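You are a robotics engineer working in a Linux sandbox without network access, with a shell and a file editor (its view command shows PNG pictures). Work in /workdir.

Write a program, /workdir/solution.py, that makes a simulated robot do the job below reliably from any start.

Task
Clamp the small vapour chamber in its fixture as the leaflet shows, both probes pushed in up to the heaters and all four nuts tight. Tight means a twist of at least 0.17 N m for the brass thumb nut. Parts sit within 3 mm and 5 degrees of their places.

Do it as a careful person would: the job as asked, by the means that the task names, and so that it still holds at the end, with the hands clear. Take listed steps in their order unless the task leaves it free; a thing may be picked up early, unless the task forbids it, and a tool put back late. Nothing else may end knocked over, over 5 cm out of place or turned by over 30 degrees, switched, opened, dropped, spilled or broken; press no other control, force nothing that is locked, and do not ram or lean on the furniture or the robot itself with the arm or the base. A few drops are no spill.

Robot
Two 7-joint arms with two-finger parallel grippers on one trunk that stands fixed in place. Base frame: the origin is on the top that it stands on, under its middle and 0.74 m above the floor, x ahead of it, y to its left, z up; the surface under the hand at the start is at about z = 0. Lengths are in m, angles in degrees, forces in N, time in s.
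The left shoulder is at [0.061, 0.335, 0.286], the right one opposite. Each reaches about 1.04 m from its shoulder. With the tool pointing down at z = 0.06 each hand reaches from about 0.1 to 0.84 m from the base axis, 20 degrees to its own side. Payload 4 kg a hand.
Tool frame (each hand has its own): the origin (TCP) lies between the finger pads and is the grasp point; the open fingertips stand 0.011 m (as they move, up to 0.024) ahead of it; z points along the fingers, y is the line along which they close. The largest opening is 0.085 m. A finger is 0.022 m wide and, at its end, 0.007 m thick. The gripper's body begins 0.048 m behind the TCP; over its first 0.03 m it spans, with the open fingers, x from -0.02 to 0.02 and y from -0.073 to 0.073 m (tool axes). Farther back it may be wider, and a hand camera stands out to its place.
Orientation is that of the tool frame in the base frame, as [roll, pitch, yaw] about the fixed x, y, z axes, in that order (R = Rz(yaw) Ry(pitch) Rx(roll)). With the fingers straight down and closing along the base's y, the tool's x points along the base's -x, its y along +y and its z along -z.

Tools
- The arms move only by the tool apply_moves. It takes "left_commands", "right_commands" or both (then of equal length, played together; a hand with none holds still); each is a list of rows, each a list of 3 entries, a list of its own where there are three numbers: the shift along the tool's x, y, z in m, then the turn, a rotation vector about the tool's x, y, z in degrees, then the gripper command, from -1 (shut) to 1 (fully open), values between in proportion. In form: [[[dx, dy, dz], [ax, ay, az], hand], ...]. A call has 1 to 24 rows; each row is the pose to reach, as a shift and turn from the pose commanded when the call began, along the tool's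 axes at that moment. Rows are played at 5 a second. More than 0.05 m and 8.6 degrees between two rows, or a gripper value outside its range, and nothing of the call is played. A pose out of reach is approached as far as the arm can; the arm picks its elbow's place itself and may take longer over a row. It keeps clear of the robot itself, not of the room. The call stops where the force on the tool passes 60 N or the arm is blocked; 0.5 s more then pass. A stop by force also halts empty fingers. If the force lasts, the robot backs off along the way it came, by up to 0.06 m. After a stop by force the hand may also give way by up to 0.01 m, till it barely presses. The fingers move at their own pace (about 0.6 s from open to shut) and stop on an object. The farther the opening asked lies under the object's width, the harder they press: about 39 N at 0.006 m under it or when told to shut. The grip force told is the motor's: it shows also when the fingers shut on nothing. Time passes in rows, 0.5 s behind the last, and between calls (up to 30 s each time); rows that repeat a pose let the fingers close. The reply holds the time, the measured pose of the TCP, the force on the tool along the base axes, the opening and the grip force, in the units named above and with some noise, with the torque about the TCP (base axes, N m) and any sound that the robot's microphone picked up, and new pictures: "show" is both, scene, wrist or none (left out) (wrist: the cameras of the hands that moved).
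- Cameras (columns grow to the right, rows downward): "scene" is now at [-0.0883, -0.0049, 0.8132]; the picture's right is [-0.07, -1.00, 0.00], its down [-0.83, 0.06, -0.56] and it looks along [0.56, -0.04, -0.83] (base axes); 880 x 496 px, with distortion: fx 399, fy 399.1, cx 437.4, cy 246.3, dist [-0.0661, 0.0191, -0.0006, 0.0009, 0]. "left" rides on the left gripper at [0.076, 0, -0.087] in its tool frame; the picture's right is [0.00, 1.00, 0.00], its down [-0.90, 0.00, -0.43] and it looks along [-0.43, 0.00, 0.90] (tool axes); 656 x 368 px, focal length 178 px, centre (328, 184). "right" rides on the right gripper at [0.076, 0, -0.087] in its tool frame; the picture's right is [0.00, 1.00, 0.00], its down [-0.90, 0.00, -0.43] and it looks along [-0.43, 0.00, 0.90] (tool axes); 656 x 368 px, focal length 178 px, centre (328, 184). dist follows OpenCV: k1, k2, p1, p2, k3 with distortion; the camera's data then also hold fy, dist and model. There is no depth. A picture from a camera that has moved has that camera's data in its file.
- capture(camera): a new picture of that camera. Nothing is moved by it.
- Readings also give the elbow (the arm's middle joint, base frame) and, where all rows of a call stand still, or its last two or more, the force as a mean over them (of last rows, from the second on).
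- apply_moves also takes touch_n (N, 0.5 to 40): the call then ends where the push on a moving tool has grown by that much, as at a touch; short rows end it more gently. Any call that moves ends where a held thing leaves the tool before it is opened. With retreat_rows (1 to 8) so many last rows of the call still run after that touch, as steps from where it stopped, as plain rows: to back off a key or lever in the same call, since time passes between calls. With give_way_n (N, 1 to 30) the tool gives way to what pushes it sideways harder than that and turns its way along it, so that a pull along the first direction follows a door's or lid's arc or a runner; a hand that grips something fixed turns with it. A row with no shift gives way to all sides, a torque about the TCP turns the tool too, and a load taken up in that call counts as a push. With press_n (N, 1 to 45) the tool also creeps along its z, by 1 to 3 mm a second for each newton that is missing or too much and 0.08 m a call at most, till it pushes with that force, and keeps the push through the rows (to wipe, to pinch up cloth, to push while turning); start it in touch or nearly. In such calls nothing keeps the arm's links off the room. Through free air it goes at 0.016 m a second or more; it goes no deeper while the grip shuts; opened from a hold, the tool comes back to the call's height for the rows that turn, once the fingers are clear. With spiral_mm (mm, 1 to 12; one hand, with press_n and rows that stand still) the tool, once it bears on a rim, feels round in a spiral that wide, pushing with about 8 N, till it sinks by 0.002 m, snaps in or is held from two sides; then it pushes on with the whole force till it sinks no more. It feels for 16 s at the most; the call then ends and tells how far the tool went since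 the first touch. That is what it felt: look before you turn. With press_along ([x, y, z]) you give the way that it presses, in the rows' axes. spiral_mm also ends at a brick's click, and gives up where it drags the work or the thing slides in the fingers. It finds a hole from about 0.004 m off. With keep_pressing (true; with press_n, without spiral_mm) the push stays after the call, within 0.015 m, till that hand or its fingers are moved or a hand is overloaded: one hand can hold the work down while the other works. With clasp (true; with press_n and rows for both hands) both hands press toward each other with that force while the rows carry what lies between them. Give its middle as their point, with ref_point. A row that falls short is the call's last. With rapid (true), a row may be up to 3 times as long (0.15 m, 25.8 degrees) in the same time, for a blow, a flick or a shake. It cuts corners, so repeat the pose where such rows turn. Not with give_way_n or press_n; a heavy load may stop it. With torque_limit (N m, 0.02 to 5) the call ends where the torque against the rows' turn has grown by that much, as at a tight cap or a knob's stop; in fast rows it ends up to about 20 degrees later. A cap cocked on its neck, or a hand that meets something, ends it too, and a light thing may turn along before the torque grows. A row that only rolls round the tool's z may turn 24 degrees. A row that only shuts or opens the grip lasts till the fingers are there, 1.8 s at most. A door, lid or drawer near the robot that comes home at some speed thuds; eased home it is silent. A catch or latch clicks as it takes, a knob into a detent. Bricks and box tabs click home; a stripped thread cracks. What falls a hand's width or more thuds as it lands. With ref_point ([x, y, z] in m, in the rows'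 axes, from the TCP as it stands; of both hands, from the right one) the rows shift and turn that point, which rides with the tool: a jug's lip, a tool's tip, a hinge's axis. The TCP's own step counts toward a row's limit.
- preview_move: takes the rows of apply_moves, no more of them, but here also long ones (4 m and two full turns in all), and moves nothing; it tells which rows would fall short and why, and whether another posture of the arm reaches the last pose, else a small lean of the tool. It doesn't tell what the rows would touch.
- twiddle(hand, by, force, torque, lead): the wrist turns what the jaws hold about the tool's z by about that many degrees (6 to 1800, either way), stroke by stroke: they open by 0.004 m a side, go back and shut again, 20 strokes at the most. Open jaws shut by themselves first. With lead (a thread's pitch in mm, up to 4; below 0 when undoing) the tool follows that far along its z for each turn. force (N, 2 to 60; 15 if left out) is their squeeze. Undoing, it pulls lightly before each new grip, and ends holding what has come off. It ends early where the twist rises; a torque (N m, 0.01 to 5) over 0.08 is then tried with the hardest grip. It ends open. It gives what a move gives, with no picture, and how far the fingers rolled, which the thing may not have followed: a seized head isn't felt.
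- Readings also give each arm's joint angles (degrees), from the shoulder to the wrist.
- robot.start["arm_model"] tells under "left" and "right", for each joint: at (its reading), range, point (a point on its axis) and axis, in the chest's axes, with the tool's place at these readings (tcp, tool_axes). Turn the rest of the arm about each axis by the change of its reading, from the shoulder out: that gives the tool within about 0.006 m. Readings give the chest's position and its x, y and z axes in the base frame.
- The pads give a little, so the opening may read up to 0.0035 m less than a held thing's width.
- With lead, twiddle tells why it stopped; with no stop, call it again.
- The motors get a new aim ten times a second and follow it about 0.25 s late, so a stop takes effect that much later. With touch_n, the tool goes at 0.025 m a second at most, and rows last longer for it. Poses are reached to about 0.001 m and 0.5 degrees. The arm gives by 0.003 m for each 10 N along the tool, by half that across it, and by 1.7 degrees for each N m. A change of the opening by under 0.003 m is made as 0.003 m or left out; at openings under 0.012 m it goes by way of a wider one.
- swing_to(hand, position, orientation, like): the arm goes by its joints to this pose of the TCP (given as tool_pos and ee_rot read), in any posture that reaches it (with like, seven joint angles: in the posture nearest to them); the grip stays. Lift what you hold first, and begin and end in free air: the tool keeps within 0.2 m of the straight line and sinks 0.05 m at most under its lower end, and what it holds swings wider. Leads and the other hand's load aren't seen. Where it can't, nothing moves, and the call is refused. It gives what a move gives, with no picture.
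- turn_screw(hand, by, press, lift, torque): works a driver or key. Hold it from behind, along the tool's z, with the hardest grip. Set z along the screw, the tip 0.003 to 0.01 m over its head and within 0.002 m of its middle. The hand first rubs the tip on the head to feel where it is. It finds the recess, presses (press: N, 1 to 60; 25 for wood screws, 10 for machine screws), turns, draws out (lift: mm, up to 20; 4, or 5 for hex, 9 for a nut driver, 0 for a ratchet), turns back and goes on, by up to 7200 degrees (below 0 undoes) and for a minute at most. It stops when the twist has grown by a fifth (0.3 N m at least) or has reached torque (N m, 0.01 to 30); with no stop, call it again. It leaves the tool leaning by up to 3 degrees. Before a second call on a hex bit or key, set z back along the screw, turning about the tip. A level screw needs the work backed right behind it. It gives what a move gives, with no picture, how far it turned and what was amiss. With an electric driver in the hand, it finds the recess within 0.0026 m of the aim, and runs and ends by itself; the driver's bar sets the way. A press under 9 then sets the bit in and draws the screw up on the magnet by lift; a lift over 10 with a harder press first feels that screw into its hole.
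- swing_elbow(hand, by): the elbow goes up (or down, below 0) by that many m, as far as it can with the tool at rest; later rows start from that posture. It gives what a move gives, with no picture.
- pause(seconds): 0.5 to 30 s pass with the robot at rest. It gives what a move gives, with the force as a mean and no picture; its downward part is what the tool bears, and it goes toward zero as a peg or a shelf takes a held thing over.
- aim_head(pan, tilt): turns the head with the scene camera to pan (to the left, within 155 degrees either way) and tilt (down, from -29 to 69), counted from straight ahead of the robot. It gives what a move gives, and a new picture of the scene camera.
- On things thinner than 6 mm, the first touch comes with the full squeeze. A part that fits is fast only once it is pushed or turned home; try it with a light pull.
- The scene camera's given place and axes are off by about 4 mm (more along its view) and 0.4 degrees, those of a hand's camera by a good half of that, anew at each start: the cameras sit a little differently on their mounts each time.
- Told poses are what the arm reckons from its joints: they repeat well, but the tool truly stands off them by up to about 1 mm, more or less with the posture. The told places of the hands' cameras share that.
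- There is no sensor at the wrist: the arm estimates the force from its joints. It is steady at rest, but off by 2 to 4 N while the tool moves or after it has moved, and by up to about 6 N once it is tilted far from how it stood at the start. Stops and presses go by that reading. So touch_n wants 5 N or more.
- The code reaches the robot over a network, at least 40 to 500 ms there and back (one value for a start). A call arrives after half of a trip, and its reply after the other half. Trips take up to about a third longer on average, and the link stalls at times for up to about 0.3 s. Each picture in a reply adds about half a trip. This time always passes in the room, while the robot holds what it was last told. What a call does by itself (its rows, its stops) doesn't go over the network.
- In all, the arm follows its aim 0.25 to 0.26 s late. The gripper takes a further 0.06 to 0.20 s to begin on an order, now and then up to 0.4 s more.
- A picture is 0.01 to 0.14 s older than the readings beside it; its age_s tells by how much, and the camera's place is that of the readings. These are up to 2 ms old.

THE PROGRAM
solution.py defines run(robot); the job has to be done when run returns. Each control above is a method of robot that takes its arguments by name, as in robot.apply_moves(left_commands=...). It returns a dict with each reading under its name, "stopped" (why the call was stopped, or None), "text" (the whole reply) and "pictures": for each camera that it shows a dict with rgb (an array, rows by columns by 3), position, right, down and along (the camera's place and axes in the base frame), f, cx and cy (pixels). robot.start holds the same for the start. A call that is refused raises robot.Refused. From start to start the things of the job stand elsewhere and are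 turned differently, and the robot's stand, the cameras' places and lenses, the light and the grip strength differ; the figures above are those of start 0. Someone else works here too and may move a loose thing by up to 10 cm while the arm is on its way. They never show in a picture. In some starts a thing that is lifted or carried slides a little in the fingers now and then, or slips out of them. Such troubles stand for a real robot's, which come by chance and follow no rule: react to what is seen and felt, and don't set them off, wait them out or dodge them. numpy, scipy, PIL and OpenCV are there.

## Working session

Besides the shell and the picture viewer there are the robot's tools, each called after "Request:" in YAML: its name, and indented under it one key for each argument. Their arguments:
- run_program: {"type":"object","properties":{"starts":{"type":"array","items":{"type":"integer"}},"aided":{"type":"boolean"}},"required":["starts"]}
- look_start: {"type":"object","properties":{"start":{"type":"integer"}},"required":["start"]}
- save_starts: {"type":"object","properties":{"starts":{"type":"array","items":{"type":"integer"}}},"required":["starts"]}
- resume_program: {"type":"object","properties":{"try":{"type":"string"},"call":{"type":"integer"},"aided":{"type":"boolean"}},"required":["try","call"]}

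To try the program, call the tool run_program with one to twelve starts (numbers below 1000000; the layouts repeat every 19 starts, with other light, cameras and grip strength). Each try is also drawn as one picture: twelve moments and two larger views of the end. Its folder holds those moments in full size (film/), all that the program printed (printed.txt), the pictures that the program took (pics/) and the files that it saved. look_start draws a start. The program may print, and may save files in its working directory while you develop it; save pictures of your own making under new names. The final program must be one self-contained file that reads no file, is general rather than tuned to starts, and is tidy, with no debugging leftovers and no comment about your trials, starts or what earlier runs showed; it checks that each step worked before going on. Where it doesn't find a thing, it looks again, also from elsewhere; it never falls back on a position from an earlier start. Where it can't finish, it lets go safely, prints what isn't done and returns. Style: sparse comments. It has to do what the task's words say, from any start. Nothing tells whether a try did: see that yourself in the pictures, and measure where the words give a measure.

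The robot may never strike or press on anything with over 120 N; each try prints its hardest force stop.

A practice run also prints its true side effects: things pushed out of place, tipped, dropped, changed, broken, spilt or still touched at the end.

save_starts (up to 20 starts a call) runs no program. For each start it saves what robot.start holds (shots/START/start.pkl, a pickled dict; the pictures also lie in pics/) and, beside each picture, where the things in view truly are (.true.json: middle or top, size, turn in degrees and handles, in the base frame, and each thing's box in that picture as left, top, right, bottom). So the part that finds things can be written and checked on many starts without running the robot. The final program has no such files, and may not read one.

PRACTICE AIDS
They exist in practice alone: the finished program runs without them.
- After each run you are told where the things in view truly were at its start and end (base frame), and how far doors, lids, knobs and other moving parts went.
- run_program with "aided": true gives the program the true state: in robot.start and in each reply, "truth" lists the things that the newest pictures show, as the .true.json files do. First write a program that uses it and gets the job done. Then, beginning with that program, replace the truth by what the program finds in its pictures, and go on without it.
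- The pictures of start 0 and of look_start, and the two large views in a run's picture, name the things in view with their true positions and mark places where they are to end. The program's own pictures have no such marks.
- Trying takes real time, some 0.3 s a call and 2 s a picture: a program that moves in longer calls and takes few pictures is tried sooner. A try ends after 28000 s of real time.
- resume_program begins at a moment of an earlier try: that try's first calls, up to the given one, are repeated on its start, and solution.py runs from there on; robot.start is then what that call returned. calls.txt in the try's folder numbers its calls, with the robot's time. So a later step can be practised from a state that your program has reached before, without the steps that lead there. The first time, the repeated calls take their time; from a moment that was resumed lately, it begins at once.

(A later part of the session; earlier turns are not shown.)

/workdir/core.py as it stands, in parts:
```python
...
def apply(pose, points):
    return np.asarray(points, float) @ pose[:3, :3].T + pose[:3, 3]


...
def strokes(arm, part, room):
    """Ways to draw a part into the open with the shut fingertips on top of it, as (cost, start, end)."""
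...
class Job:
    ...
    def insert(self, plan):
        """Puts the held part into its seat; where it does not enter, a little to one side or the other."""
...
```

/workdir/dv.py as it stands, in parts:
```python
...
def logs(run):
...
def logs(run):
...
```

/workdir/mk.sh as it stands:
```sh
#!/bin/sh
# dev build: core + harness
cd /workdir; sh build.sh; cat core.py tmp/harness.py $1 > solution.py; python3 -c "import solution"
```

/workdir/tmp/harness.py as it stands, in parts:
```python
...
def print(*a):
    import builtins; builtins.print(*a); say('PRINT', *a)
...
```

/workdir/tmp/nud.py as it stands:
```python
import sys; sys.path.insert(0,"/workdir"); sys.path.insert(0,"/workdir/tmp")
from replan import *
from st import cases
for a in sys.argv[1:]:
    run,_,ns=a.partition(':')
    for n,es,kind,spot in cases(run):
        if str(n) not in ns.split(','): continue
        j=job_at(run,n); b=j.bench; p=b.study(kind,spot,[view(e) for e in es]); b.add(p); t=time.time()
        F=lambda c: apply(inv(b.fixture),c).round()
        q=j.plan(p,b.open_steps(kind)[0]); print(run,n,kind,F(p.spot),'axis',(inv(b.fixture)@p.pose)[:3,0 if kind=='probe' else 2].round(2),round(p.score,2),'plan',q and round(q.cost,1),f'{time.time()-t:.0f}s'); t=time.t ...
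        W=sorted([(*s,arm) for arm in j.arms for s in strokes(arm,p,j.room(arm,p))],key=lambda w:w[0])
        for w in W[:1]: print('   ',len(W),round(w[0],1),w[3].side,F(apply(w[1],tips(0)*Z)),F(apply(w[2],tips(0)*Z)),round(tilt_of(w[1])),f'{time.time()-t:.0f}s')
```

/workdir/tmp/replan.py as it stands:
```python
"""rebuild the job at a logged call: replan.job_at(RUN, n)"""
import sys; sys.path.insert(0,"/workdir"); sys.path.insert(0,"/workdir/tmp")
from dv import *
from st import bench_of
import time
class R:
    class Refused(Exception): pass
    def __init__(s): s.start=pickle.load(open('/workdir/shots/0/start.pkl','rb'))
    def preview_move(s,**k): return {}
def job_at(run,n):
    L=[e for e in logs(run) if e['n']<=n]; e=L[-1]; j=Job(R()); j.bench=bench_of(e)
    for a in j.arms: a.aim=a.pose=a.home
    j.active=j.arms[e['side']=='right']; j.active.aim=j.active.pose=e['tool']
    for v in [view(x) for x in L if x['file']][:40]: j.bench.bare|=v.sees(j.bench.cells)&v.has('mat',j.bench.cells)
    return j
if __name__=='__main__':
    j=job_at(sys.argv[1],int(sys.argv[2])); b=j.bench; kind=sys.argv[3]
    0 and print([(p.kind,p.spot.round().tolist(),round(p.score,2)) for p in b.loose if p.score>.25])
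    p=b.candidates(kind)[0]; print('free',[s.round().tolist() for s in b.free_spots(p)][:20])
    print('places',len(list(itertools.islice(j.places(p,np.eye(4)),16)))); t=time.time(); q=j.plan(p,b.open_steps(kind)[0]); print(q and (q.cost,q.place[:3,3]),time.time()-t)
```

```bash
cd /workdir
OMP_NUM_THREADS=1 timeout 500 python3 tmp/mock.py 2 7 2>&1 | tail -5; sh mk.sh tmp/inject2.py
```

```text
                                       ~~~~~~~~~~^^^^^^
  File "/workdir/core.py", line 1570, in scene
    reply = self.robot.capture(camera="scene") if pan is None else self.robot.aim_head(pan=pan, tilt=tilt)
                                                                   ^^^^^^^^^^^^^^^^^^^
AttributeError: 'Fake' object has no attribute 'aim_head'
```

Request:
run_program:
  starts: [2,6,7,8,11,13]
  aided: true

```text
start 2: the program ran to its end; ended at 4249 s after 2125 calls; force stops 1, the hardest at 60 N; side effects: none; picture: runs/023_start2/film.png
truly, at the start (base frame, m): heater cradle middle [0.242, 0.247, 0.009], turned 53.0 degrees; copper heater middle [0.26, 0.403, 0.012], turned 146.0 degrees; thermocouple probe middle [0.33, -0.477, 0.008], turned -168.0 degrees; copper heater middle [0.391, 0.32, 0.012], turned 98.0 degrees; thermocouple probe middle [0.422, -0.263, 0.008], turned -156.0 degrees; small vapour chamber middle [0.432, 0.208, 0.002], turned -83.0 degrees; flanged heat sink middle [0.567, 0.413, 0.016], turned -71.0 degrees; spacer sleeve middle [0.258, -0.276, 0.013], turned 167.0 degrees; spacer sleeve middle [0.179, -0.325, 0.013], turned 114.0 degrees; spacer sleeve middle [0.226, -0.186, 0.013], turned -122.0 degrees; spacer sleeve middle [0.254, -0.328, 0.013], turned -73.0 degrees; brass thumb nut middle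 [0.45, -0.042, 0.009], turned -136.0 degrees; brass thumb nut middle [0.466, -0.172, 0.009], turned -126.0 degrees; brass thumb nut middle [0.229, -0.06, 0.009], turned -28.0 degrees; brass thumb nut middle [0.312, -0.26, 0.009], turned 155.0 degrees; test stack leaflet middle [0.601, 0.04, 0.133], turned -89.0 degrees
truly, at the end (base frame, m): heater cradle middle [0.37, 0.01, 0.021], turned 90.0 degrees; thermocouple probe middle [0.278, -0.015, 0.015], turned -179.0 degrees; thermocouple probe middle [0.221, 0.109, 0.008], turned 8.0 degrees; flanged heat sink middle [0.371, 0.009, 0.061], turned -90.0 degrees; spacer sleeve middle [0.342, 0.073, 0.066], turned -150.0 degrees; spacer sleeve middle [0.325, -0.001, 0.019], turned 121.0 degrees; spacer sleeve middle [0.258, 0.131, 0.007], turned -152.0 degrees; spacer sleeve middle [0.398, -0.052, 0.066], turned -50.0 degrees; brass thumb nut middle [0.45, -0.042, 0.009], turned -136.0 degrees; brass thumb nut middle [0.466, -0.172, 0.009], turned -126.0 degrees; brass thumb nut middle [0.229, -0.06, 0.009], turned -28.0 degrees; brass thumb nut middle [0.312, -0.26, 0.009], turned 155.0 degrees
Trying again: the part has slipped out of the fingers.
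Trying again: the part has slipped out of the fingers.
Trying again: the part has slipped out of the fingers.
Trying again: the part has slipped out of the fingers.
Trying again: the part has slipped out of the fingers.
Trying again: the fingers closed to 17 mm on the chamber.
Trying again: the part has slipped out of the fingers.
Trying again: the fingers closed to 4 mm on the chamber.
Trying again: the part has slipped out of the fingers.
Trying again: the fingers met something above the sleeve.
Trying again: the part has slipped out of the fingers.
Trying again: the part has slipped out of the fingers.
Trying again: the fingers met something above the sleeve.
Trying again: no sleeve can be taken.
The probe 2 is not seen in its seat.
The probe 1 is not seen in its seat.
Trying again: no probe can be taken.
Trying again: no probe can be taken.
Trying again: no probe can be taken.
Not finished, since the probe 1 does not get into its seat. Not done: probe 1, probe 2, sleeve 3, sleeve 4, nut 1, nut 2, nut 3, nut 4.

start 6: the program ran to its end; ended at 2103 s after 974 calls; force stops 0; side effects: none; picture: runs/023_start6/film.png
truly, at the start (base frame, m): heater cradle middle [0.202, 0.136, 0.009], turned -125.0 degrees; copper heater middle [0.272, 0.401, 0.012], turned 112.0 degrees; thermocouple probe middle [0.317, -0.159, 0.008], turned 170.0 degrees; copper heater middle [0.308, 0.255, 0.012], turned -153.0 degrees; thermocouple probe middle [0.4, -0.152, 0.008], turned 15.0 degrees; small vapour chamber middle [0.451, 0.174, 0.002], turned -90.0 degrees; flanged heat sink middle [0.428, 0.361, 0.016], turned -16.0 degrees; spacer sleeve middle [0.303, -0.299, 0.013], turned -100.0 degrees; spacer sleeve middle [0.328, 0.154, 0.013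], turned 135.0 degrees; spacer sleeve middle [0.213, -0.179, 0.013], turned 161.0 degrees; spacer sleeve middle [0.436, 0.013, 0.013], turned 40.0 degrees; brass thumb nut middle [0.361, -0.366, 0.009], turned 100.0 degrees; brass thumb nut middle [0.456, 0.071, 0.009], turned -77.0 degrees; brass thumb nut middle [0.496, -0.318, 0.009], turned -21.0 degrees; brass thumb nut middle [0.206, -0.127, 0.009], turned -5.0 degrees; test stack leaflet middle [0.61, 0.022, 0.133], turned -92.0 degrees
truly, at the end (base frame, m): heater cradle middle [0.37, 0.01, 0.021], turned -90.0 degrees; thermocouple probe middle [0.321, 0.03, 0.02], turned -90.0 degrees; thermocouple probe middle [0.321, -0.009, 0.02], turned -90.0 degrees; flanged heat sink middle [0.37, 0.01, 0.061], turned -90.0 degrees; spacer sleeve middle [0.398, 0.073, 0.066], turned -68.0 degrees; spacer sleeve middle [0.341, 0.072, 0.066], turned -142.0 degrees; spacer sleeve middle [0.342, -0.052, 0.066], turned -169.0 degrees; spacer sleeve middle [0.398, -0.051, 0.066], turned -5.0 degrees; brass thumb nut middle [0.398, 0.072, 0.088], turned 150.0 degrees; brass thumb nut middle [0.342, 0.072, 0.088], turned -94.0 degrees; brass thumb nut middle [0.342, -0.052, 0.088], turned 4.0 degrees; brass thumb nut middle [0.398, -0.052, 0.088], turned 6.0 degrees
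Trying again: the fingers closed to 0 mm on the heater.
Trying again: the part has slipped out of the fingers.
Trying again: the part has slipped out of the fingers.
Trying again: the part has slipped out of the fingers.
Trying again: the part has slipped out of the fingers.
Trying again: the part has slipped out of the fingers.
Trying again: the part has slipped out of the fingers.
The stack is built and clamped.

start 7: the program ran to its end; ended at 2981 s after 1247 calls; force stops 0; side effects: none; picture: runs/023_start7/film.png
truly, at the start (base frame, m): heater cradle middle [0.108, -0.031, 0.009], turned -18.0 degrees; copper heater middle [0.321, 0.311, 0.012], turned -11.0 degrees; thermocouple probe middle [0.399, -0.212, 0.008], turned -178.0 degrees; copper heater middle [0.199, 0.156, 0.012], turned -77.0 degrees; thermocouple probe middle [0.366, -0.402, 0.008], turned -109.0 degrees; small vapour chamber middle [0.411, 0.098, 0.002], turned -70.0 degrees; flanged heat sink middle [0.405, 0.279, 0.016], turned -92.0 degrees; spacer sleeve middle [0.223, -0.45, 0.013], turned 81.0 degrees; spacer sleeve middle [0.379, -0.459, 0.013], turned -78.0 degrees; spacer sleeve middle [0.148, -0.224, 0.013], turned 107.0 degrees; spacer sleeve middle [0.334, -0.502, 0.013], turned -20.0 degrees; brass thumb nut middle [0.544, -0.417, 0.009], turned 123.0 degrees; brass thumb nut middle [0.419, -0.084, 0.009], turned -11.0 degrees; brass thumb nut middle [0.186, -0.169, 0.009], turned 158.0 degrees; brass thumb nut middle [0.362, -0.302, 0.009], turned -92.0 degrees; test stack leaflet middle [0.569, -0.114, 0.133], turned -90.0 degrees
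truly, at the end (base frame, m): thermocouple probe middle [0.271, -0.07, 0.02], turned -90.0 degrees; thermocouple probe middle [0.271, -0.109, 0.02], turned 180.0 degrees; flanged heat sink middle [0.321, -0.09, 0.061], turned -90.0 degrees; spacer sleeve middle [0.348, -0.028, 0.066], turned -152.0 degrees; spacer sleeve middle [0.348, -0.152, 0.066], turned -91.0 degrees; spacer sleeve middle [0.292, -0.028, 0.066], turned -158.0 degrees; spacer sleeve middle [0.292, -0.152, 0.066], turned 55.0 degrees; brass thumb nut middle [0.292, -0.152, 0.088], turned 157.0 degrees; brass thumb nut middle [0.292, -0.028, 0.088], turned 29.0 degrees; brass thumb nut middle [0.348, -0.028, 0.088], turned 179.0 degrees; brass thumb nut middle [0.348, -0.152, 0.088], turned -75.0 degrees
Trying again: the part has slipped out of the fingers.
Trying again: the part has slipped out of the fingers.
Trying again: the fingers closed to 0 mm on the heater.
Trying again: the part has slipped out of the fingers.
Trying again: the part has slipped out of the fingers.
Trying again: the part has slipped out of the fingers.
Trying again: the part has slipped out of the fingers.
Trying again: the part has slipped out of the fingers.
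Trying again: the part has slipped out of the fingers.
Trying again: the part has slipped out of the fingers.
Trying again: the part has slipped out of the fingers.
The stack is built and clamped.

start 8: the program ran to its end; ended at 867 s after 507 calls; force stops 0; side effects: none; picture: runs/023_start8/film.png
truly, at the start (base frame, m): heater cradle middle [0.193, 0.173, 0.009], turned -132.0 degrees; copper heater middle [0.292, 0.167, 0.012], turned 96.0 degrees; thermocouple probe middle [0.308, -0.168, 0.008], turned 66.0 degrees; copper heater middle [0.308, 0.291, 0.012], turned -113.0 degrees; thermocouple probe middle [0.086, -0.063, 0.008], turned 37.0 degrees; small vapour chamber middle [0.442, 0.186, 0.002], turned -72.0 degrees; flanged heat sink middle [0.485, 0.364, 0.016], turned 170.0 degrees; spacer sleeve middle [0.1, -0.233, 0.013], turned 9.0 degrees; spacer sleeve middle [0.101, -0.14, 0.013], turned 98.0 degrees; spacer sleeve middle [0.152, -0.074, 0.013], turned -96.0 degrees; spacer sleeve middle [0.453, -0.023, 0.013], turned 93.0 degrees; brass thumb nut middle [0.495, -0.283, 0.009], turned -52.0 degrees; brass thumb nut middle [0.296, -0.249, 0.009], turned 89.0 degrees; brass thumb nut middle [0.392, -0.257, 0.009], turned -112.0 degrees; brass thumb nut middle [0.473, -0.167, 0.009], turned 37.0 degrees; test stack leaflet middle [0.621, 0.027, 0.133], turned -89.0 degrees
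truly, at the end (base frame, m): heater cradle middle [0.37, 0.01, 0.021], turned -90.0 degrees; copper heater middle [0.371, 0.03, 0.03], turned 90.0 degrees; thermocouple probe middle [0.415, -0.034, 0.037], turned -84.0 degrees; copper heater middle [0.37, -0.01, 0.03], turned 180.0 degrees; thermocouple probe middle [0.086, -0.063, 0.008], turned 37.0 degrees; small vapour chamber middle [0.442, 0.186, 0.002], turned -72.0 degrees; flanged heat sink middle [0.485, 0.364, 0.016], turned 170.0 degrees; spacer sleeve middle [0.1, -0.233, 0.013], turned 9.0 degrees; spacer sleeve middle [0.101, -0.14, 0.013], turned 98.0 degrees; spacer sleeve middle [0.152, -0.074, 0.013], turned -96.0 degrees; spacer sleeve middle [0.453, -0.023, 0.013], turned 93.0 degrees; brass thumb nut middle [0.495, -0.283, 0.009], turned -52.0 degrees; brass thumb nut middle [0.296, -0.249, 0.009], turned 89.0 degrees; brass thumb nut middle [0.392, -0.257, 0.009], turned -112.0 degrees; brass thumb nut middle [0.473, -0.167, 0.009], turned 37.0 degrees
Trying again: the part has slipped out of the fingers.
Trying again: no probe can be taken.
Trying again: no probe can be taken.
Trying again: no probe can be taken.
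Trying again: no probe can be taken.
Not finished, since the probe 1 does not get into its seat. Not done: probe 1, probe 2, chamber, heat sink, sleeve 1, sleeve 2, sleeve 3, sleeve 4, nut 1, nut 2, nut 3, nut 4.

start 11: the program ran to its end; ended at 891 s after 554 calls; force stops 0; side effects: none; picture: runs/023_start11/film.png
truly, at the start (base frame, m): heater cradle middle [0.247, 0.201, 0.009], turned -150.0 degrees; copper heater middle [0.088, 0.077, 0.012], turned 49.0 degrees; thermocouple probe middle [0.162, 0.079, 0.008], turned 112.0 degrees; copper heater middle [0.347, 0.402, 0.012], turned 48.0 degrees; thermocouple probe middle [0.212, -0.106, 0.008], turned 115.0 degrees; small vapour chamber middle [0.359, 0.218, 0.012], turned -91.0 degrees; flanged heat sink middle [0.565, 0.358, 0.016], turned -36.0 degrees; spacer sleeve middle [0.331, -0.256, 0.013], turned 64.0 degrees; spacer sleeve middle [0.369, -0.338, 0.013], turned 150.0 degrees; spacer sleeve middle [0.46, -0.457, 0.013], turned 66.0 degrees; spacer sleeve middle [0.294, -0.286, 0.013], turned -128.0 degrees; brass thumb nut middle [0.339, -0.177, 0.009], turned -92.0 degrees; brass thumb nut middle [0.244, -0.202, 0.009], turned 180.0 degrees; brass thumb nut middle [0.168, -0.004, 0.009], turned -63.0 degrees; brass thumb nut middle [0.241, -0.263, 0.009], turned 117.0 degrees; test stack leaflet middle [0.544, -0.019, 0.133], turned -94.0 degrees
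truly, at the end (base frame, m): heater cradle middle [0.37, 0.01, 0.021], turned -90.0 degrees; thermocouple probe middle [0.321, 0.029, 0.02], turned -90.0 degrees; thermocouple probe middle [0.321, -0.01, 0.02], turned -179.0 degrees; flanged heat sink middle [0.37, 0.01, 0.061], turned -90.0 degrees; spacer sleeve middle [0.289, -0.096, 0.007], turned 132.0 degrees; spacer sleeve middle [0.369, -0.338, 0.013], turned 150.0 degrees; spacer sleeve middle [0.46, -0.457, 0.013], turned 66.0 degrees; spacer sleeve middle [0.294, -0.286, 0.013], turned -128.0 degrees; brass thumb nut middle [0.339, -0.177, 0.009], turned -92.0 degrees; brass thumb nut middle [0.244, -0.202, 0.009], turned 180.0 degrees; brass thumb nut middle [0.168, -0.004, 0.009], turned -63.0 degrees; brass thumb nut middle [0.241, -0.263, 0.009], turned 117.0 degrees
Trying again: the part has slipped out of the fingers.
Trying again: the part has slipped out of the fingers.
Trying again: the part has slipped out of the fingers.
Trying again: the part has slipped out of the fingers.
Trying again: the part has slipped out of the fingers.
Trying again: the left arm finds no way.
Trying again: the left arm finds no way.
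Trying again: the left arm finds no way.
Trying again: the left arm finds no way.
Not finished, since the sleeve 1 does not get into its seat. Not done: sleeve 1, sleeve 2, sleeve 3, sleeve 4, nut 1, nut 2, nut 3, nut 4.

start 13: the program ran to its end; ended at 2544 s after 1206 calls; force stops 0; side effects: none; picture: runs/023_start13/film.png
truly, at the start (base frame, m): heater cradle middle [0.326, -0.081, 0.009], turned -150.0 degrees; copper heater middle [0.115, 0.161, 0.012], turned 18.0 degrees; thermocouple probe middle [0.632, 0.057, 0.008], turned 10.0 degrees; copper heater middle [0.379, 0.151, 0.012], turned 89.0 degrees; thermocouple probe middle [0.693, -0.094, 0.008], turned 134.0 degrees; small vapour chamber middle [0.265, 0.05, 0.01], turned 5.0 degrees; flanged heat sink middle [0.175, -0.174, 0.016], turned -122.0 degrees; spacer sleeve middle [0.799, 0.137, 0.013], turned 61.0 degrees; spacer sleeve middle [0.655, -0.021, 0.013], turned -80.0 degrees; spacer sleeve middle [0.534, 0.163, 0.013], turned -95.0 degrees; spacer sleeve middle [0.451, -0.186, 0.013], turned -116.0 degrees; brass thumb nut middle [0.459, 0.174, 0.009], turned 109.0 degrees; brass thumb nut middle [0.799, 0.003, 0.009], turned 68.0 degrees; brass thumb nut middle [0.822, 0.286, 0.009], turned 10.0 degrees; brass thumb nut middle [0.857, -0.125, 0.009], turned -34.0 degrees; test stack leaflet middle [0.433, 0.319, 0.133], turned 0.0 degrees
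truly, at the end (base frame, m): heater cradle middle [0.49, 0.07, 0.021], turned 180.0 degrees; thermocouple probe middle [0.47, 0.021, 0.027], turned 1.0 degrees; thermocouple probe middle [0.508, 0.016, 0.02], turned -3.0 degrees; flanged heat sink middle [0.491, 0.07, 0.061], turned 0.0 degrees; spacer sleeve middle [0.552, 0.043, 0.066], turned 75.0 degrees; spacer sleeve middle [0.428, 0.042, 0.066], turned -171.0 degrees; spacer sleeve middle [0.552, 0.099, 0.066], turned -15.0 degrees; spacer sleeve middle [0.428, 0.098, 0.066], turned -19.0 degrees; brass thumb nut middle [0.428, 0.042, 0.088], turned -88.0 degrees; brass thumb nut middle [0.552, 0.098, 0.088], turned 83.0 degrees; brass thumb nut middle [0.428, 0.098, 0.088], turned -67.0 degrees; brass thumb nut middle [0.552, 0.042, 0.088], turned -149.0 degrees; wiring chart middle [0.49, 0.561, 0.133], turned -180.0 degrees; test stack leaflet middle [0.433, 0.319, 0.133], turned 0.0 degrees
Trying again: the fingers closed to 0 mm on the heater.
Trying again: the part has slipped out of the fingers.
Trying again: the part has slipped out of the fingers.
Trying again: the part has slipped out of the fingers.
Trying again: the part has slipped out of the fingers.
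Trying again: the part has slipped out of the fingers.
Trying again: the part has slipped out of the fingers.
Trying again: the part has slipped out of the fingers.
The stack is built and clamped.
```

```bash
cd /workdir; cat tr.sh; grep -n "probe" runs/023_start13/trace.txt | grep -v gauge | cut -c1-170 | head -50
```

```text
#!/bin/sh
# tr.sh RUN_startS [from to]
f=/workdir/runs/$1/trace.txt
grep -v "\. apply_moves None\|capture None\|as was asked" $f | awk -v a=${2:-0} -v b=${3:-99999} '$1>=a && $1<=b' | sed 's,{"[lr][a-z ]*joints[^]]*\]\},,; s,; the commanded pose is now the measured one,,' | cut -c1-${W:-190}
33: 215  319.7 plan <L c6.9 probe[636.5  33.4   8. ] y-260 t0 s0.86 p1.2 w16 t0,0 probe 1> 
35: 231  345.6 INJECTED probe 1 [-91. -48.] 25 0.0
37: 244  357.0 study probe [538.  -20.6  25.4] F[-94. -51.   8.]t0 s0.73 TRUTH [-94. -51.  14.]t9 [-165. -202.    8.]t0 
39: 253  371.1 plan <L c6.8 probe[542.5 -45.7   8. ] y83 t0 s0.80 p1.2S w16 t0,0 probe 1> 
41: 270  391.7 insert probe 1 [ 2.1  0.5  1.1  0.  -0.3  0.1] 
42: 282  402.1 study probe [470.5  -3.3  20.3] F[-48.  20.  22.]t3 s0.65 TRUTH [-48.  20.  27.]t10 
43: 282  402.1 plan <R c7.9 probe[710.5 -75.    8. ] y-136 t0 s0.82 p1.0 w16 t0,0 probe 2> 
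45: 301  440.6 insert probe 2 [-0.   0.4 -0.4  0.1  0.2 -0. ] 
```

View /workdir/runs/023_start13/film.png

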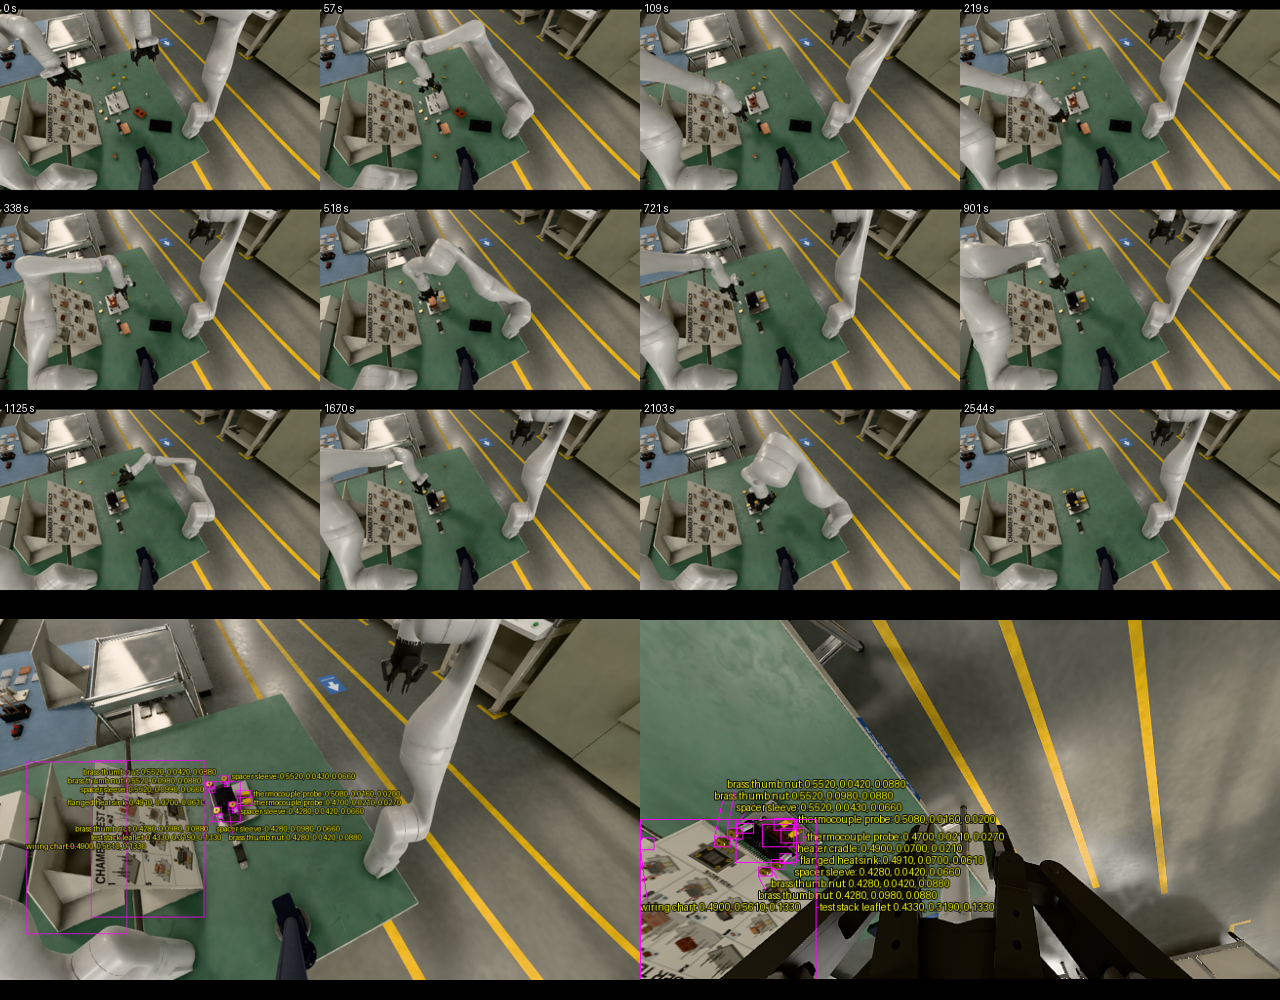

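```bash
cd /workdir; cat dv.py | head -40; cat tmp/sits.py | head -30; python3 - <<'EOF'
import sys; sys.path.insert(0,'/workdir')
from dv import *
last=None
for e in logs('023_start13'):
    P=[(apply(inv(e['fixture']),np.array(t['centre'])*1e3).round().tolist(),t['tilt']) for t in e['truth'] or [] if 'probe' in t['name']]
    P=[p for p in P if p[0][1]<0 and abs(p[0][0])<70]
    if P and (last is None or norm(np.subtract(P[0][0],last[0][0]))>1.5): print(e['n'],e['tag'],P); last=P
EOF
```

```text
import sys; sys.path.insert(0,'/workdir')
from core import *
import pickle,json,glob,os
np.set_printoptions(precision=2,suppress=True,linewidth=200)
def rel(a, b):
    d = inv(a) @ b
    return np.r_[d[:3, 3], turn_between(np.eye(4), d)]
def picture(f):
    p=json.load(open(f[:-4]+'.json')); p['rgb']=cv2.imread(f)[...,::-1].copy(); return p
def logs(run):
    run=glob.glob(f'/workdir/runs/{run}*')[0]
    L=pickle.load(open(run+'/log.pkl','rb'))
    fs=sorted(f for f in glob.glob(run+'/pics/*.png') if not os.path.basename(f).startswith('000_') and 'scene' not in f)
    fs.sort(key=lambda f:int(os.path.basename(f).split('_')[0]))
    pos=np.array([json.load(open(f[:-4]+'.json'))['position'] for f in fs])*1e3; k=0
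    for e in L:
        while norm(pos[k]-e['told'][:3,3])>3: k+=1
        e['file']=fs[k]; k+=1
    return L
def view(e):
    p=picture(e['file']); v=View(p,e['tool']@hand(e['width'])[:7]); v.told,v.pose,v.tool,v.rgb=e['told'],e['pose'],e['tool'],p['rgb']; return v
def show(v,centre,r=60,s=5,marks=(),gamma=1.,flip=True,ry=None):
    ry=ry or r
    u0,v0=np.round(v.project(np.array([centre],float))[0]).astype(int)-(r,ry)
    im=cv2.warpAffine(np.ascontiguousarray(v.rgb[...,::-1]),np.array([[s,0,-u0*s],[0,s,-v0*s]],float),(2*r*s,2*ry*s),flags=cv2.INTER_CUBIC)
    im=(255*(im/255.)**gamma).astype(np.uint8)
    for k,pts in enumerate(marks):
        for p in (v.project(np.array(pts,float))-(u0,v0))*s: cv2.circle(im,tuple(np.round(p).astype(int)),1,[(255,255,0),(0,0,255),(255,0,255),(0,255,255)][k%4],-1)
    return np.ascontiguousarray(im[::-1,::-1]) if flip else im
def grid(ims,n):
    h=max(i.shape[0] for i in ims); w=max(i.shape[1] for i in ims)
    ims=[np.pad(i,((0,h-i.shape[0]),(0,w-i.shape[1]),(0,0))) for i in ims]
    while len(ims)%n: ims.append(ims[0]*0)
    return np.vstack([np.hstack(ims[k:k+n]) for k in range(0,len(ims),n)])
def save(ims,n=2,name='a'): cv2.imwrite(f'/workdir/tmp/{name}.png',grid(ims,n))
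def wire(boxes,n=14):
    C=corners(boxes); out=[]
    for c in C:
        for i in range(8):
            for b in (1,2,4):
import sys; sys.path.insert(0,"/workdir"); sys.path.insert(0,"/workdir/tmp")
from st import *
from multiprocessing import Pool
def measure(b,step,views):
    seat,shape=b.seat(step),SHAPES[step.kind]
    later=b.fitted(s for s in b.done if STEPS.index(s)>STEPS.index(step))
    views=[v.behind(later) for v in views]; views=[v for v in views if v.sees(upper_face(step.kind,seat)).mean()>.6]
    if not views: return None
    pose=fit(shape,seat,views,(1.5,1.5,1.5*(len(views)>1),0,0,1.5),2)
    return np.round([max(support(shape,pose,v) for v in views),max(coloured(step.kind,pose,v) for v in views),norm((pose-seat)[:3,3]),len(views)],2)
def one(run):
    L=[e for e in logs(run) if e['file']]; out=[]
    groups=[[e for e in g] for k,g in itertools.groupby(L,lambda e:'audit' in e['tag'] and 'locate' not in e['tag']) if k]+[[e] for e in L if e['tag'].startswith('do/')]
    for es in groups:
        es=es[:3]; b=bench_of(es[-1]); vs=[view(e) for e in es]; single=es[0]['tag'].startswith('do/')
        if single:
            st=[s for s in STEPS if s.name==es[0]['plan']['step']]
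            tests=[(s,True) for s in st]
        else:
            nxt=b.open_steps()[:2]
            tests=[(s,True) for s in b.done]+[(s,False) for s in nxt if s.kind==nxt[0].kind]
        for s,want in tests:
            m=measure(b,s,vs); out.append((s.kind,single,want,b.sits(s,vs),m,f'{run}:{es[-1]["n"]} {s.name}'))
    return out
if __name__=='__main__':
    with Pool(2) as p: R=sum(p.map(one,sys.argv[1:]),[])
    for kind in NEEDED:
        for single,want in ((1,1),(0,1),(0,0)):
            r=[x for x in R if x[0]==kind and x[1]==single and x[2]==want and x[4] is not None]
            if r:
16 look_at/gauge/survey/work [([-20.0, -142.0, 8.0], 0)]
28 look_at/gauge/survey/work [([-14.0, -142.0, 8.0], 0)]
305 do/build/work/run [([-49.0, -20.0, 20.0], 0)]
663 look_at/views_of/locate/release [([-54.0, -18.0, 20.0], 0)]
```

```bash
cd /workdir; W=150 ./tr.sh 023_start8 100 330 | grep -v swing_to | head -40; echo; W=150 ./tr.sh 023_start11 470 600 | grep -v swing_to | head -30
```

```text
 104  161.7 insert heater 2 [-0.   0.3  0.  -0.  -0.   0.3] 
 108  165.8 plan <R c5.9 probe[ 329.2 -177.7    8. ] y-205 t0 s0.85 p1.6 w16 t0,0 probe 1> 
 118  180.0 take w16.0 held [-0.1  0.  -0.2  0.   0.   0. ] j[ 34.  32.   6. 132. -11.  16. -42.] 
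 125  196.8 INJECTED probe 1 [ 20.  -44.1] 97 0.0
 125  196.8 PRINT Trying again: the part has slipped out of the fingers.
 137  206.9 study probe [391.  -33.9  97.1] F[ 46. -44.  35.]t14 s0.69 TRUTH [ 44. -44.  36.]t15 
 137  206.9 plan NONE probe[392.4 -36.6  36. ] y6 t14 s0.69 p1.0S 
 137  206.9 nudge probe[392.4 -36.6  36. ] y6 t14 s0.69 p1.0S -> None 
 146  222.7 study probe [392.4 -36.6  36. ] F[ 46. -44.  35.]t15 s0.69 TRUTH [ 44. -44.  36.]t15 
 146  222.7 plan NONE probe[392.4 -36.5  35.7] y6 t15 s0.69 p1.0S 
 146  222.7 nudge probe[392.4 -36.5  35.7] y6 t15 s0.69 p1.0S -> None 
 155  237.9 study probe [392.4 -36.5  35.7] F[ 46. -44.  35.]t14 s0.68 TRUTH [ 44. -44.  36.]t15 
 155  237.9 plan NONE probe[392.4 -36.6  35.7] y6 t14 s0.68 p1.0S 
 155  237.9 nudge probe[392.4 -36.6  35.7] y6 t14 s0.68 p1.0S -> None 
 164  253.7 study probe [392.4 -36.6  35.7] F[ 46. -44.  35.]t15 s0.67 TRUTH [ 44. -44.  36.]t15 
 164  253.7 plan NONE probe[392.4 -36.6  35.6] y6 t15 s0.67 p1.0S 
 164  253.7 nudge probe[392.4 -36.6  35.6] y6 t15 s0.67 p1.0S -> None 
 173  269.5 study probe [392.4 -36.6  35.6] F[ 46. -44.  35.]t15 s0.68 TRUTH [ 44. -44.  36.]t15 
 173  269.5 plan NONE probe[392.7 -36.6  36. ] y6 t15 s0.68 p1.0S 
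 173  269.5 nudge probe[392.7 -36.6  36. ] y6 t15 s0.68 p1.0S -> None 
 182  286.5 study probe [392.7 -36.6  36. ] F[ 46. -44.  35.]t15 s0.68 TRUTH [ 44. -44.  36.]t15 
 182  286.5 plan NONE probe[392.5 -36.6  35.7] y6 t15 s0.68 p1.0S 
 182  286.5 nudge probe[392.5 -36.6  35.7] y6 t15 s0.68 p1.0S -> None 
 191  302.0 study probe [392.5 -36.6  35.7] F[ 46. -44.  36.]t14 s0.68 TRUTH [ 44. -44.  36.]t15 
 191  302.0 plan NONE probe[392.5 -36.7  36.1] y6 t14 s0.68 p1.0S 
 191  302.0 nudge probe[392.5 -36.7  36.1] y6 t14 s0.68 p1.0S -> None 
 201  319.3 study probe [392.5 -36.7  36.1] F[ 46. -44.  35.]t15 s0.69 TRUTH [ 44. -44.  36.]t15 cpu3
 201  319.3 plan NONE probe[392.4 -36.5  35.9] y6 t15 s0.69 p1.0S 
 201  319.3 nudge probe[392.4 -36.5  35.9] y6 t15 s0.69 p1.0S -> None 
 210  334.7 study probe [392.4 -36.5  35.9] F[ 46. -44.  35.]t14 s0.69 TRUTH [ 44. -44.  36.]t15 cpu3
 210  334.7 plan NONE probe[392.4 -36.6  35.6] y6 t14 s0.69 p1.0S 
 210  334.7 nudge probe[392.4 -36.6  35.6] y6 t14 s0.69 p1.0S -> None 
 219  351.4 study probe [392.4 -36.6  35.6] F[ 46. -44.  35.]t16 s0.68 TRUTH [ 44. -44.  36.]t15 
 219  351.4 plan NONE probe[392.3 -36.4  35.7] y6 t16 s0.68 p1.0S 
 219  351.4 nudge probe[392.3 -36.4  35.7] y6 t16 s0.68 p1.0S -> None 
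 228  368.9 study probe [392.3 -36.4  35.7] F[ 46. -44.  36.]t14 s0.68 TRUTH [ 44. -44.  36.]t15 
 228  368.9 PRINT Trying again: no probe can be taken.
 228  368.9 plan NONE probe[392.3 -36.7  36. ] y6 t14 s0.68 p1.0S 
 228  368.9 nudge probe[392.3 -36.7  36. ] y6 t14 s0.68 p1.0S -> None 
 238  385.8 study probe [392.3 -36.7  36. ] F[ 46. -44.  35.]t16 s0.69 TRUTH [ 44. -44.  36.]t15 

 482  732.3 take w49.9 held [0.1 0.  0.3 0.  0.  0. ] j[ 0. 45.  5. 94. -6. 41. 44.] 
 492  749.5 feel [-0.3  0.3 -4.4  0.2  0.   0.1] F[-0.2  1.6 -1.1] 
 492  749.5 insert heat sink [ 0.3  0.2  1.4 -0.2  0.  -0.1] 
 496  753.7 plan <R c5.7 sleeve[ 329.6 -256.6   13. ] y0 t0 s0.92 p1.5 w16 t0,0 sleeve 1> 
 511  775.7 take w14.7 held [-0.6  0.   0.1  0.   0.   0. ] j[  9.  30.  -8. 137.  16.  14.  14.] 
 513  780.0   . apply_moves stopped in row 11 (right hand): the held thing left the tool {} [0.2513, -0.0711, 0.06] [0.4, -1.1, 1.6] [0.14, -0.02, 0.1
 513  780.0 TROUBLE in go the part has slipped out of the fingers
 513  780.0 PRINT Trying again: the part has slipped out of the fingers.
 530  804.0 study sleeve [251.5 -70.6  35.7] F[ -81. -105.    8.]t90 s0.86 TRUTH [ -81. -106.    7.]t90 cpu3
 539  818.3 audit  -> None 
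 539  818.3 plan <L c24.8 sleeve[289.  -95.8   7.6] y42 t90 s0.86 p1.0S w16 t33,60 via[226.7  99.5  12.6]y60t0> cpu7
 543  837.1 straighten L -> True 
 543  837.1 TROUBLE in go the left arm finds no way
 543  837.1 PRINT Trying again: the left arm finds no way.
 543  837.1 plan <L c32.8 sleeve[289.  -95.8   7.6] y42 t90 s0.86 p1.0S w16 t33,60 via[226.7  99.5  12.6]y60t0> cpu8
 546  853.1 straighten L -> True 
 546  853.1 TROUBLE in go the left arm finds no way
 546  853.1 PRINT Trying again: the left arm finds no way.
 546  853.1 plan <L c40.8 sleeve[289.  -95.8   7.6] y42 t90 s0.86 p1.0S w16 t33,60 via[226.7  99.5  12.6]y60t0> cpu9
 549  869.9 straighten L -> True 
 549  869.9 TROUBLE in go the left arm finds no way
 549  869.9 PRINT Trying again: the left arm finds no way.
 549  869.9 plan <L c48.8 sleeve[289.  -95.8   7.6] y42 t90 s0.86 p1.0S w16 t33,60 via[226.7  99.5  12.6]y60t0> cpu9
 552  886.2 straighten L -> True 
 552  886.2 TROUBLE in go the left arm finds no way
 552  886.2 PRINT Trying again: the left arm finds no way.
 552  886.2 PRINT Not finished, since the sleeve 1 does not get into its seat. Not done: sleeve 1, sleeve 2, sleeve 3, sleeve 4, nut 1, nut 2, nut 3, 
 554  890.6 END cpu 190
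```

```bash
cd /workdir; W=140 ./tr.sh 023_start13 620 720 | grep -v swing_to | head -14; echo;  W=140 ./tr.sh 023_start2 290 1420 | grep -v "swing_to\|take w\|feel \|check_hold\|set_down" | awk '{k=$3 $4; if (k!=p2 || $3=="insert") print; p2=p1; p1=k}' | cut -c1-135 | head -90
```

```text
 623  939.7 plan <L c7.3 sleeve[799.5 138.1  13. ] y0 t0 s0.90 p0.9 w16 t12,12 sleeve 4> 
 632  949.7 take w15.5 held [-0.3  0.  -0.5  0.   0.   0. ] j[14. 69.  0. 38. -0. 60.  0.] 
 638  960.9 insert sleeve 4 [-0.6 -0.2  0.1 -0.1  0.3 -0. ] 
 642  965.7 plan <L c3.5 nut[459.3 173.8   8.5] y0 t0 s0.80 p1.1 w25 t0,0 nut 1> 
 651  977.0 take w24.8 held [0.2 0.  0.1 0.  0.  0. ] j[ 12.  41. -13. 110.  16.  31.  38.] 
 657  988.0 INJECTED nut 1 [-44.7 -21.3] 79 0.0
 657  988.0 PRINT Trying again: the part has slipped out of the fingers.
 669  998.2 study nut [511.8  25.9  78.9] F[-57. -36.  24.]t90 s0.52 TRUTH [-58. -32.  25.]t90 cpu7
 669  998.2 plan <L c17.2 nut[526.5  13.7  24.4] y9 t90 s0.52 p1.0S w17.0 t0,0 via[640.5 -12.2  12.4]y-153t90> cpu8
 674 1016.0 agrees True nut[526.5  13.7  24.4] y9 t90 s0.52 p1.0S 
 678 1022.6 take w17.0 held [-0.1  0.6 -0.   0.   0.   0. ] j[ 25.  51. -17.  78.  17.  53.  35.] 
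 682 1030.8 feel [ 0.4 -0.3 -7.1  0.1 -0.  -0.1] F[ 1.  -0.4 -0.5] 
 694 1041.9 study nut [640.5 -12.2  12.4] F[ -84. -151.   12.]t90 s0.88 TRUTH [ -85. -150.   13.]t90 [ -68. -309.    9.]t0 cpu4
 694 1041.9 set_down . cpu5

 294  435.5 INJECTED probe 2 [-75.7  50.2] 37 0.0
 294  435.5 PRINT Trying again: the part has slipped out of the fingers.
 306  445.7 study probe [294.4  60.1  36.7] F[-59.  40.  20.]t0 s0.83 TRUTH [-59.  40.  19.]t0 [-49.  20.  19.]t90 
 306  445.7 plan NONE probe[287.   49.9  20.6] y2 t0 s0.83 p1.0S 
 317  476.5 nudge probe[287.   49.9  20.6] y2 t0 s0.83 p1.0S -> None 
 328  487.7 study probe [287.   49.9  20.6] F[-59.  54.  20.]t0 s0.70 TRUTH [-58.  53.  19.]t0 [-49.  19.  19.]t90 
 328  487.7 plan <R c12.7 probe[286.2  64.2  20.5] y1 t0 s0.70 p1.0S w16 t0,0 via[226.6  40.8   8.5]y90t0> 
 345  519.7   . apply_moves stopped in row 4 (right hand): the held thing left the tool {} [0.2681, 0.1023, 0.0585] [-1.5, -0.4, -0.7] 
 345  519.7 TROUBLE in go the part has slipped out of the fingers
 345  519.7 PRINT Trying again: the part has slipped out of the fingers.
 357  531.9 study probe [268.6 102.2  30. ] F[-75.  55.  20.]t0 s0.73 TRUTH [-75.  56.  24.]t87 [-49.  20.  19.]t90 
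 357  531.9 plan <R c17.4 probe[303.5  87.9  20.6] y-111 t0 s0.73 p1.0S w16 t30,30 via[227.   40.5   8.6]y-90t0> 
 391  579.8 audit  -> None 
 391  579.8 plan <R c5.9 probe[227.1  43.4   8.6] y-90 t0 s0.88 p1.1S w16 t0,0 probe 2> 
 406  599.9 insert probe 2 [-0.1  0.6  0.1 -0.   0.2  0.2] 
 410  604.3 plan <L c7.5 chamber[430.1 214.6   2.2] y-83 t0 s0.82 p1.0 w80 t0,0 via[287.4 190.4   2.9]y-90t0> 
 422  625.4   . apply_moves stopped in row 1 (left hand): the force on the tool passed its limit at 60 N (the readings are from after t
 422  625.4 TROUBLE in take the fingers closed to 17 mm on the chamber
 422  625.4 PRINT Trying again: the fingers closed to 17 mm on the chamber.
 435  637.9 study chamber [434.4 213.1  17.4] F[ 62. 187.   2.]t0 s0.91 TRUTH [ 62. 187.   1.]t0 cpu4
 435  637.9 plan <L c9.8 chamber[431.3 202.9   2.8] y-83 t0 s0.86 p1.3S w80 t0,0 via[286.8 190.7   2.8]y0t0> 
 476  706.8 TROUBLE in go the part has slipped out of the fingers
 476  706.8 PRINT Trying again: the part has slipped out of the fingers.
 488  717.5 study chamber [370.1  10.5  60.2] F[ 1. -9. 48.]t2 s0.56 TRUTH [  1. -13.  46.]t11 
 488  717.5 plan <L c1.4 chamber[370.2   8.7  48.2] y-91 t2 s0.56 p1.0S w50 t0,0 chamber ENTERED> 
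 492  723.7 agrees True chamber[370.2   8.7  48.2] y-91 t2 s0.56 p1.0S 
 495  730.0 TROUBLE in take the fingers closed to 4 mm on the chamber
 495  730.0 PRINT Trying again: the fingers closed to 4 mm on the chamber.
 498  734.4   . apply_moves stopped in row 4 (left hand): the held thing left the tool {'stops so far': '1, the hardest at 60 N'} [0.37
 509  743.6 study chamber [380.2   8.7  57. ] F[  6. -13.  64.]t90 s0.35 TRUTH [  7. -15.  65.]t90 cpu11
 509  743.6 plan NONE chamber[375.6   4.1  64.6] y81 t90 s0.35 p1.0S 
 521  777.7 glance [375.6   4.1  64.6] 280 -> None 
 524  784.0   . aim_head None {'stops so far': '1, the hardest at 60 N'} [0.4303, -0.5591, 0.3701] [-2.3, 0.9, -1.1] [-0.04, -0.2, -0.1
 524  784.0   . aim_head {'pan': 0, 'tilt': 60}
 532  799.9 glance [169.9 340.8   0.5] -> None 
 540  812.1 glance [469.9 340.5   0.5] -> None 
 543  817.4 glance [ 169.2 -319.2    0.5] -> None 
 550  833.1 glance [ 469.2 -319.5    0.5] -> None 
 554  838.2 glance [169.6  10.8   0.5] -> None 
 557  841.8 glance [469.6  10.5   0.5] -> None 
 566  849.3 study chamber [346.6  10.6   0.5] F[-0.  6. 32.]t180 s0.36 TRUTH [  7. -14.  65.]t90 cpu10
 566  849.3 plan NONE chamber[369.5   9.   32.9] y-90 t0 s0.36 p1.0S 
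 566  849.3 nudge chamber[369.5   9.   32.9] y-90 t0 s0.36 p1.0S -> None 
 575  868.4 study chamber [369.5   9.   32.9] F[ 3. -7. 38.]t159 s0.29 TRUTH [  7. -14.  65.]t90 cpu12
 578  885.3 glance [372.9  10.4  37.4] 200 -> None 
 578  885.3 follow chamber[372.9  10.4  37.4] y-270 t21 s0.29 p1.0S -> None 
 581  887.5 glance [369.5   9.   32.9] 280 -> None 
 584  889.8 glance [372.9  10.4  37.4] 200 -> None 
 584  889.8 follow chamber[372.9  10.4  37.4] y-270 t21 s0.29 p1.0S -> None 
 588  897.0   . aim_head None {'stops so far': '1, the hardest at 60 N'} [0.4307, -0.5596, 0.3692] [-1.1, -0.5, -0.9] [0.15, -0.05, 0.0
 588  897.0   . aim_head {'pan': 0, 'tilt': 60}
 592  903.5 glance [372.9  10.4  37.4] 200 -> None 
 592  903.5 follow chamber[372.9  10.4  37.4] y-270 t21 s0.29 p1.0S -> None 
 596  911.0   . aim_head None {'stops so far': '1, the hardest at 60 N'} [0.4308, -0.5595, 0.3696] [-1.8, -0.1, 0.9] [0.02, -0.03, -0.0
 596  911.0   . aim_head {'pan': -35, 'tilt': 62}
 600  917.5 glance [372.9  10.4  37.4] 200 -> None 
 600  917.5 follow chamber[372.9  10.4  37.4] y-270 t21 s0.29 p1.0S -> None 
 604  925.5   . aim_head None {'stops so far': '1, the hardest at 60 N'} [0.4312, -0.5599, 0.3694] [-2.5, -0.3, -0.2] [0.1, -0.28, -0.0
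 604  925.5   . aim_head {'pan': 35, 'tilt': 62}
 608  931.8 glance [372.9  10.4  37.4] 200 -> None 
 608  931.8 follow chamber[372.9  10.4  37.4] y-270 t21 s0.29 p1.0S -> None 
 612  939.3   . aim_head None {'stops so far': '1, the hardest at 60 N'} [0.431, -0.5599, 0.3696] [-1.0, 1.1, -0.6] [-0.17, -0.01, -0.1
 612  939.3   . aim_head {'pan': 0, 'tilt': 45}
 616  945.8 glance [372.9  10.4  37.4] 200 -> None 
 616  945.8 follow chamber[372.9  10.4  37.4] y-270 t21 s0.29 p1.0S -> None 
 619  949.6 glance [170.9 340.7   0.6] -> None 
 622  953.3 glance [372.9  10.4  37.4] 200 -> None 
 622  953.3 follow chamber[372.9  10.4  37.4] y-270 t21 s0.29 p1.0S -> None 
 629  963.1 glance [470.9 339.8   0.6] -> None 
 633  968.0 glance [372.9  10.4  37.4] 200 -> None 
 633  968.0 follow chamber[372.9  10.4  37.4] y-270 t21 s0.29 p1.0S -> None 
 636  971.2 glance [ 169.  -319.3    0.6] -> None 
 639  974.9 glance [372.9  10.4  37.4] 200 -> None 
 639  974.9 follow chamber[372.9  10.4  37.4] y-270 t21 s0.29 p1.0S -> None 
 645  983.9 glance [ 469.  -320.1    0.6] -> None 
 648  988.9 glance [372.9  10.4  37.4] 200 -> None 
 648  988.9 follow chamber[372.9  10.4  37.4] y-270 t21 s0.29 p1.0S -> None 
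 651  991.8 glance [169.9  10.7   0.6] -> None 
 654  994.7 glance [372.9  10.4  37.4] 200 -> None 
 654  994.7 follow chamber[372.9  10.4  37.4] y-270 t21 s0.29 p1.0S -> None 
 657  997.0 glance [469.9   9.8   0.6] -> None 
 660  999.4 glance [372.9  10.4  37.4] 200 -> None 
 660  999.4 follow chamber[372.9  10.4  37.4] y-270 t21 s0.29 p1.0S -> None 
 670 1007.5 study chamber [346.9  10.2   0.6] F[  6. -15.  65.]t90 s0.35 TRUTH [  7. -14.  65.]t90 cpu11
 670 1007.5 plan NONE chamber[375.9   2.6  65.9] y40 t90 s0.35 p1.0S 
 679 1039.5 nudge chamber[375.9   2.6  65.9] y40 t90 s0.35 p1.0S -> None cpu4
 689 1048.0 study chamber [375.9   2.6  65.9] F[-46.   7.  14.]t180 s0.25 TRUTH [-51.  -9.  36.]t32 cpu11
 689 1048.0 plan NONE chamber[320.4  11.4  14.9] y-117 t0 s0.25 p1.0S 
 698 1067.6 plan <R c12.2 chamber[319.5   7.6  35.1] y-91 t31 s0.38 p1.0S w80 t31,0 via[197.   40.6   2.9]y-90t0> 
 703 1085.2 agrees True chamber[319.5   7.6  35.1] y-91 t31 s0.38 p1.0S 
```

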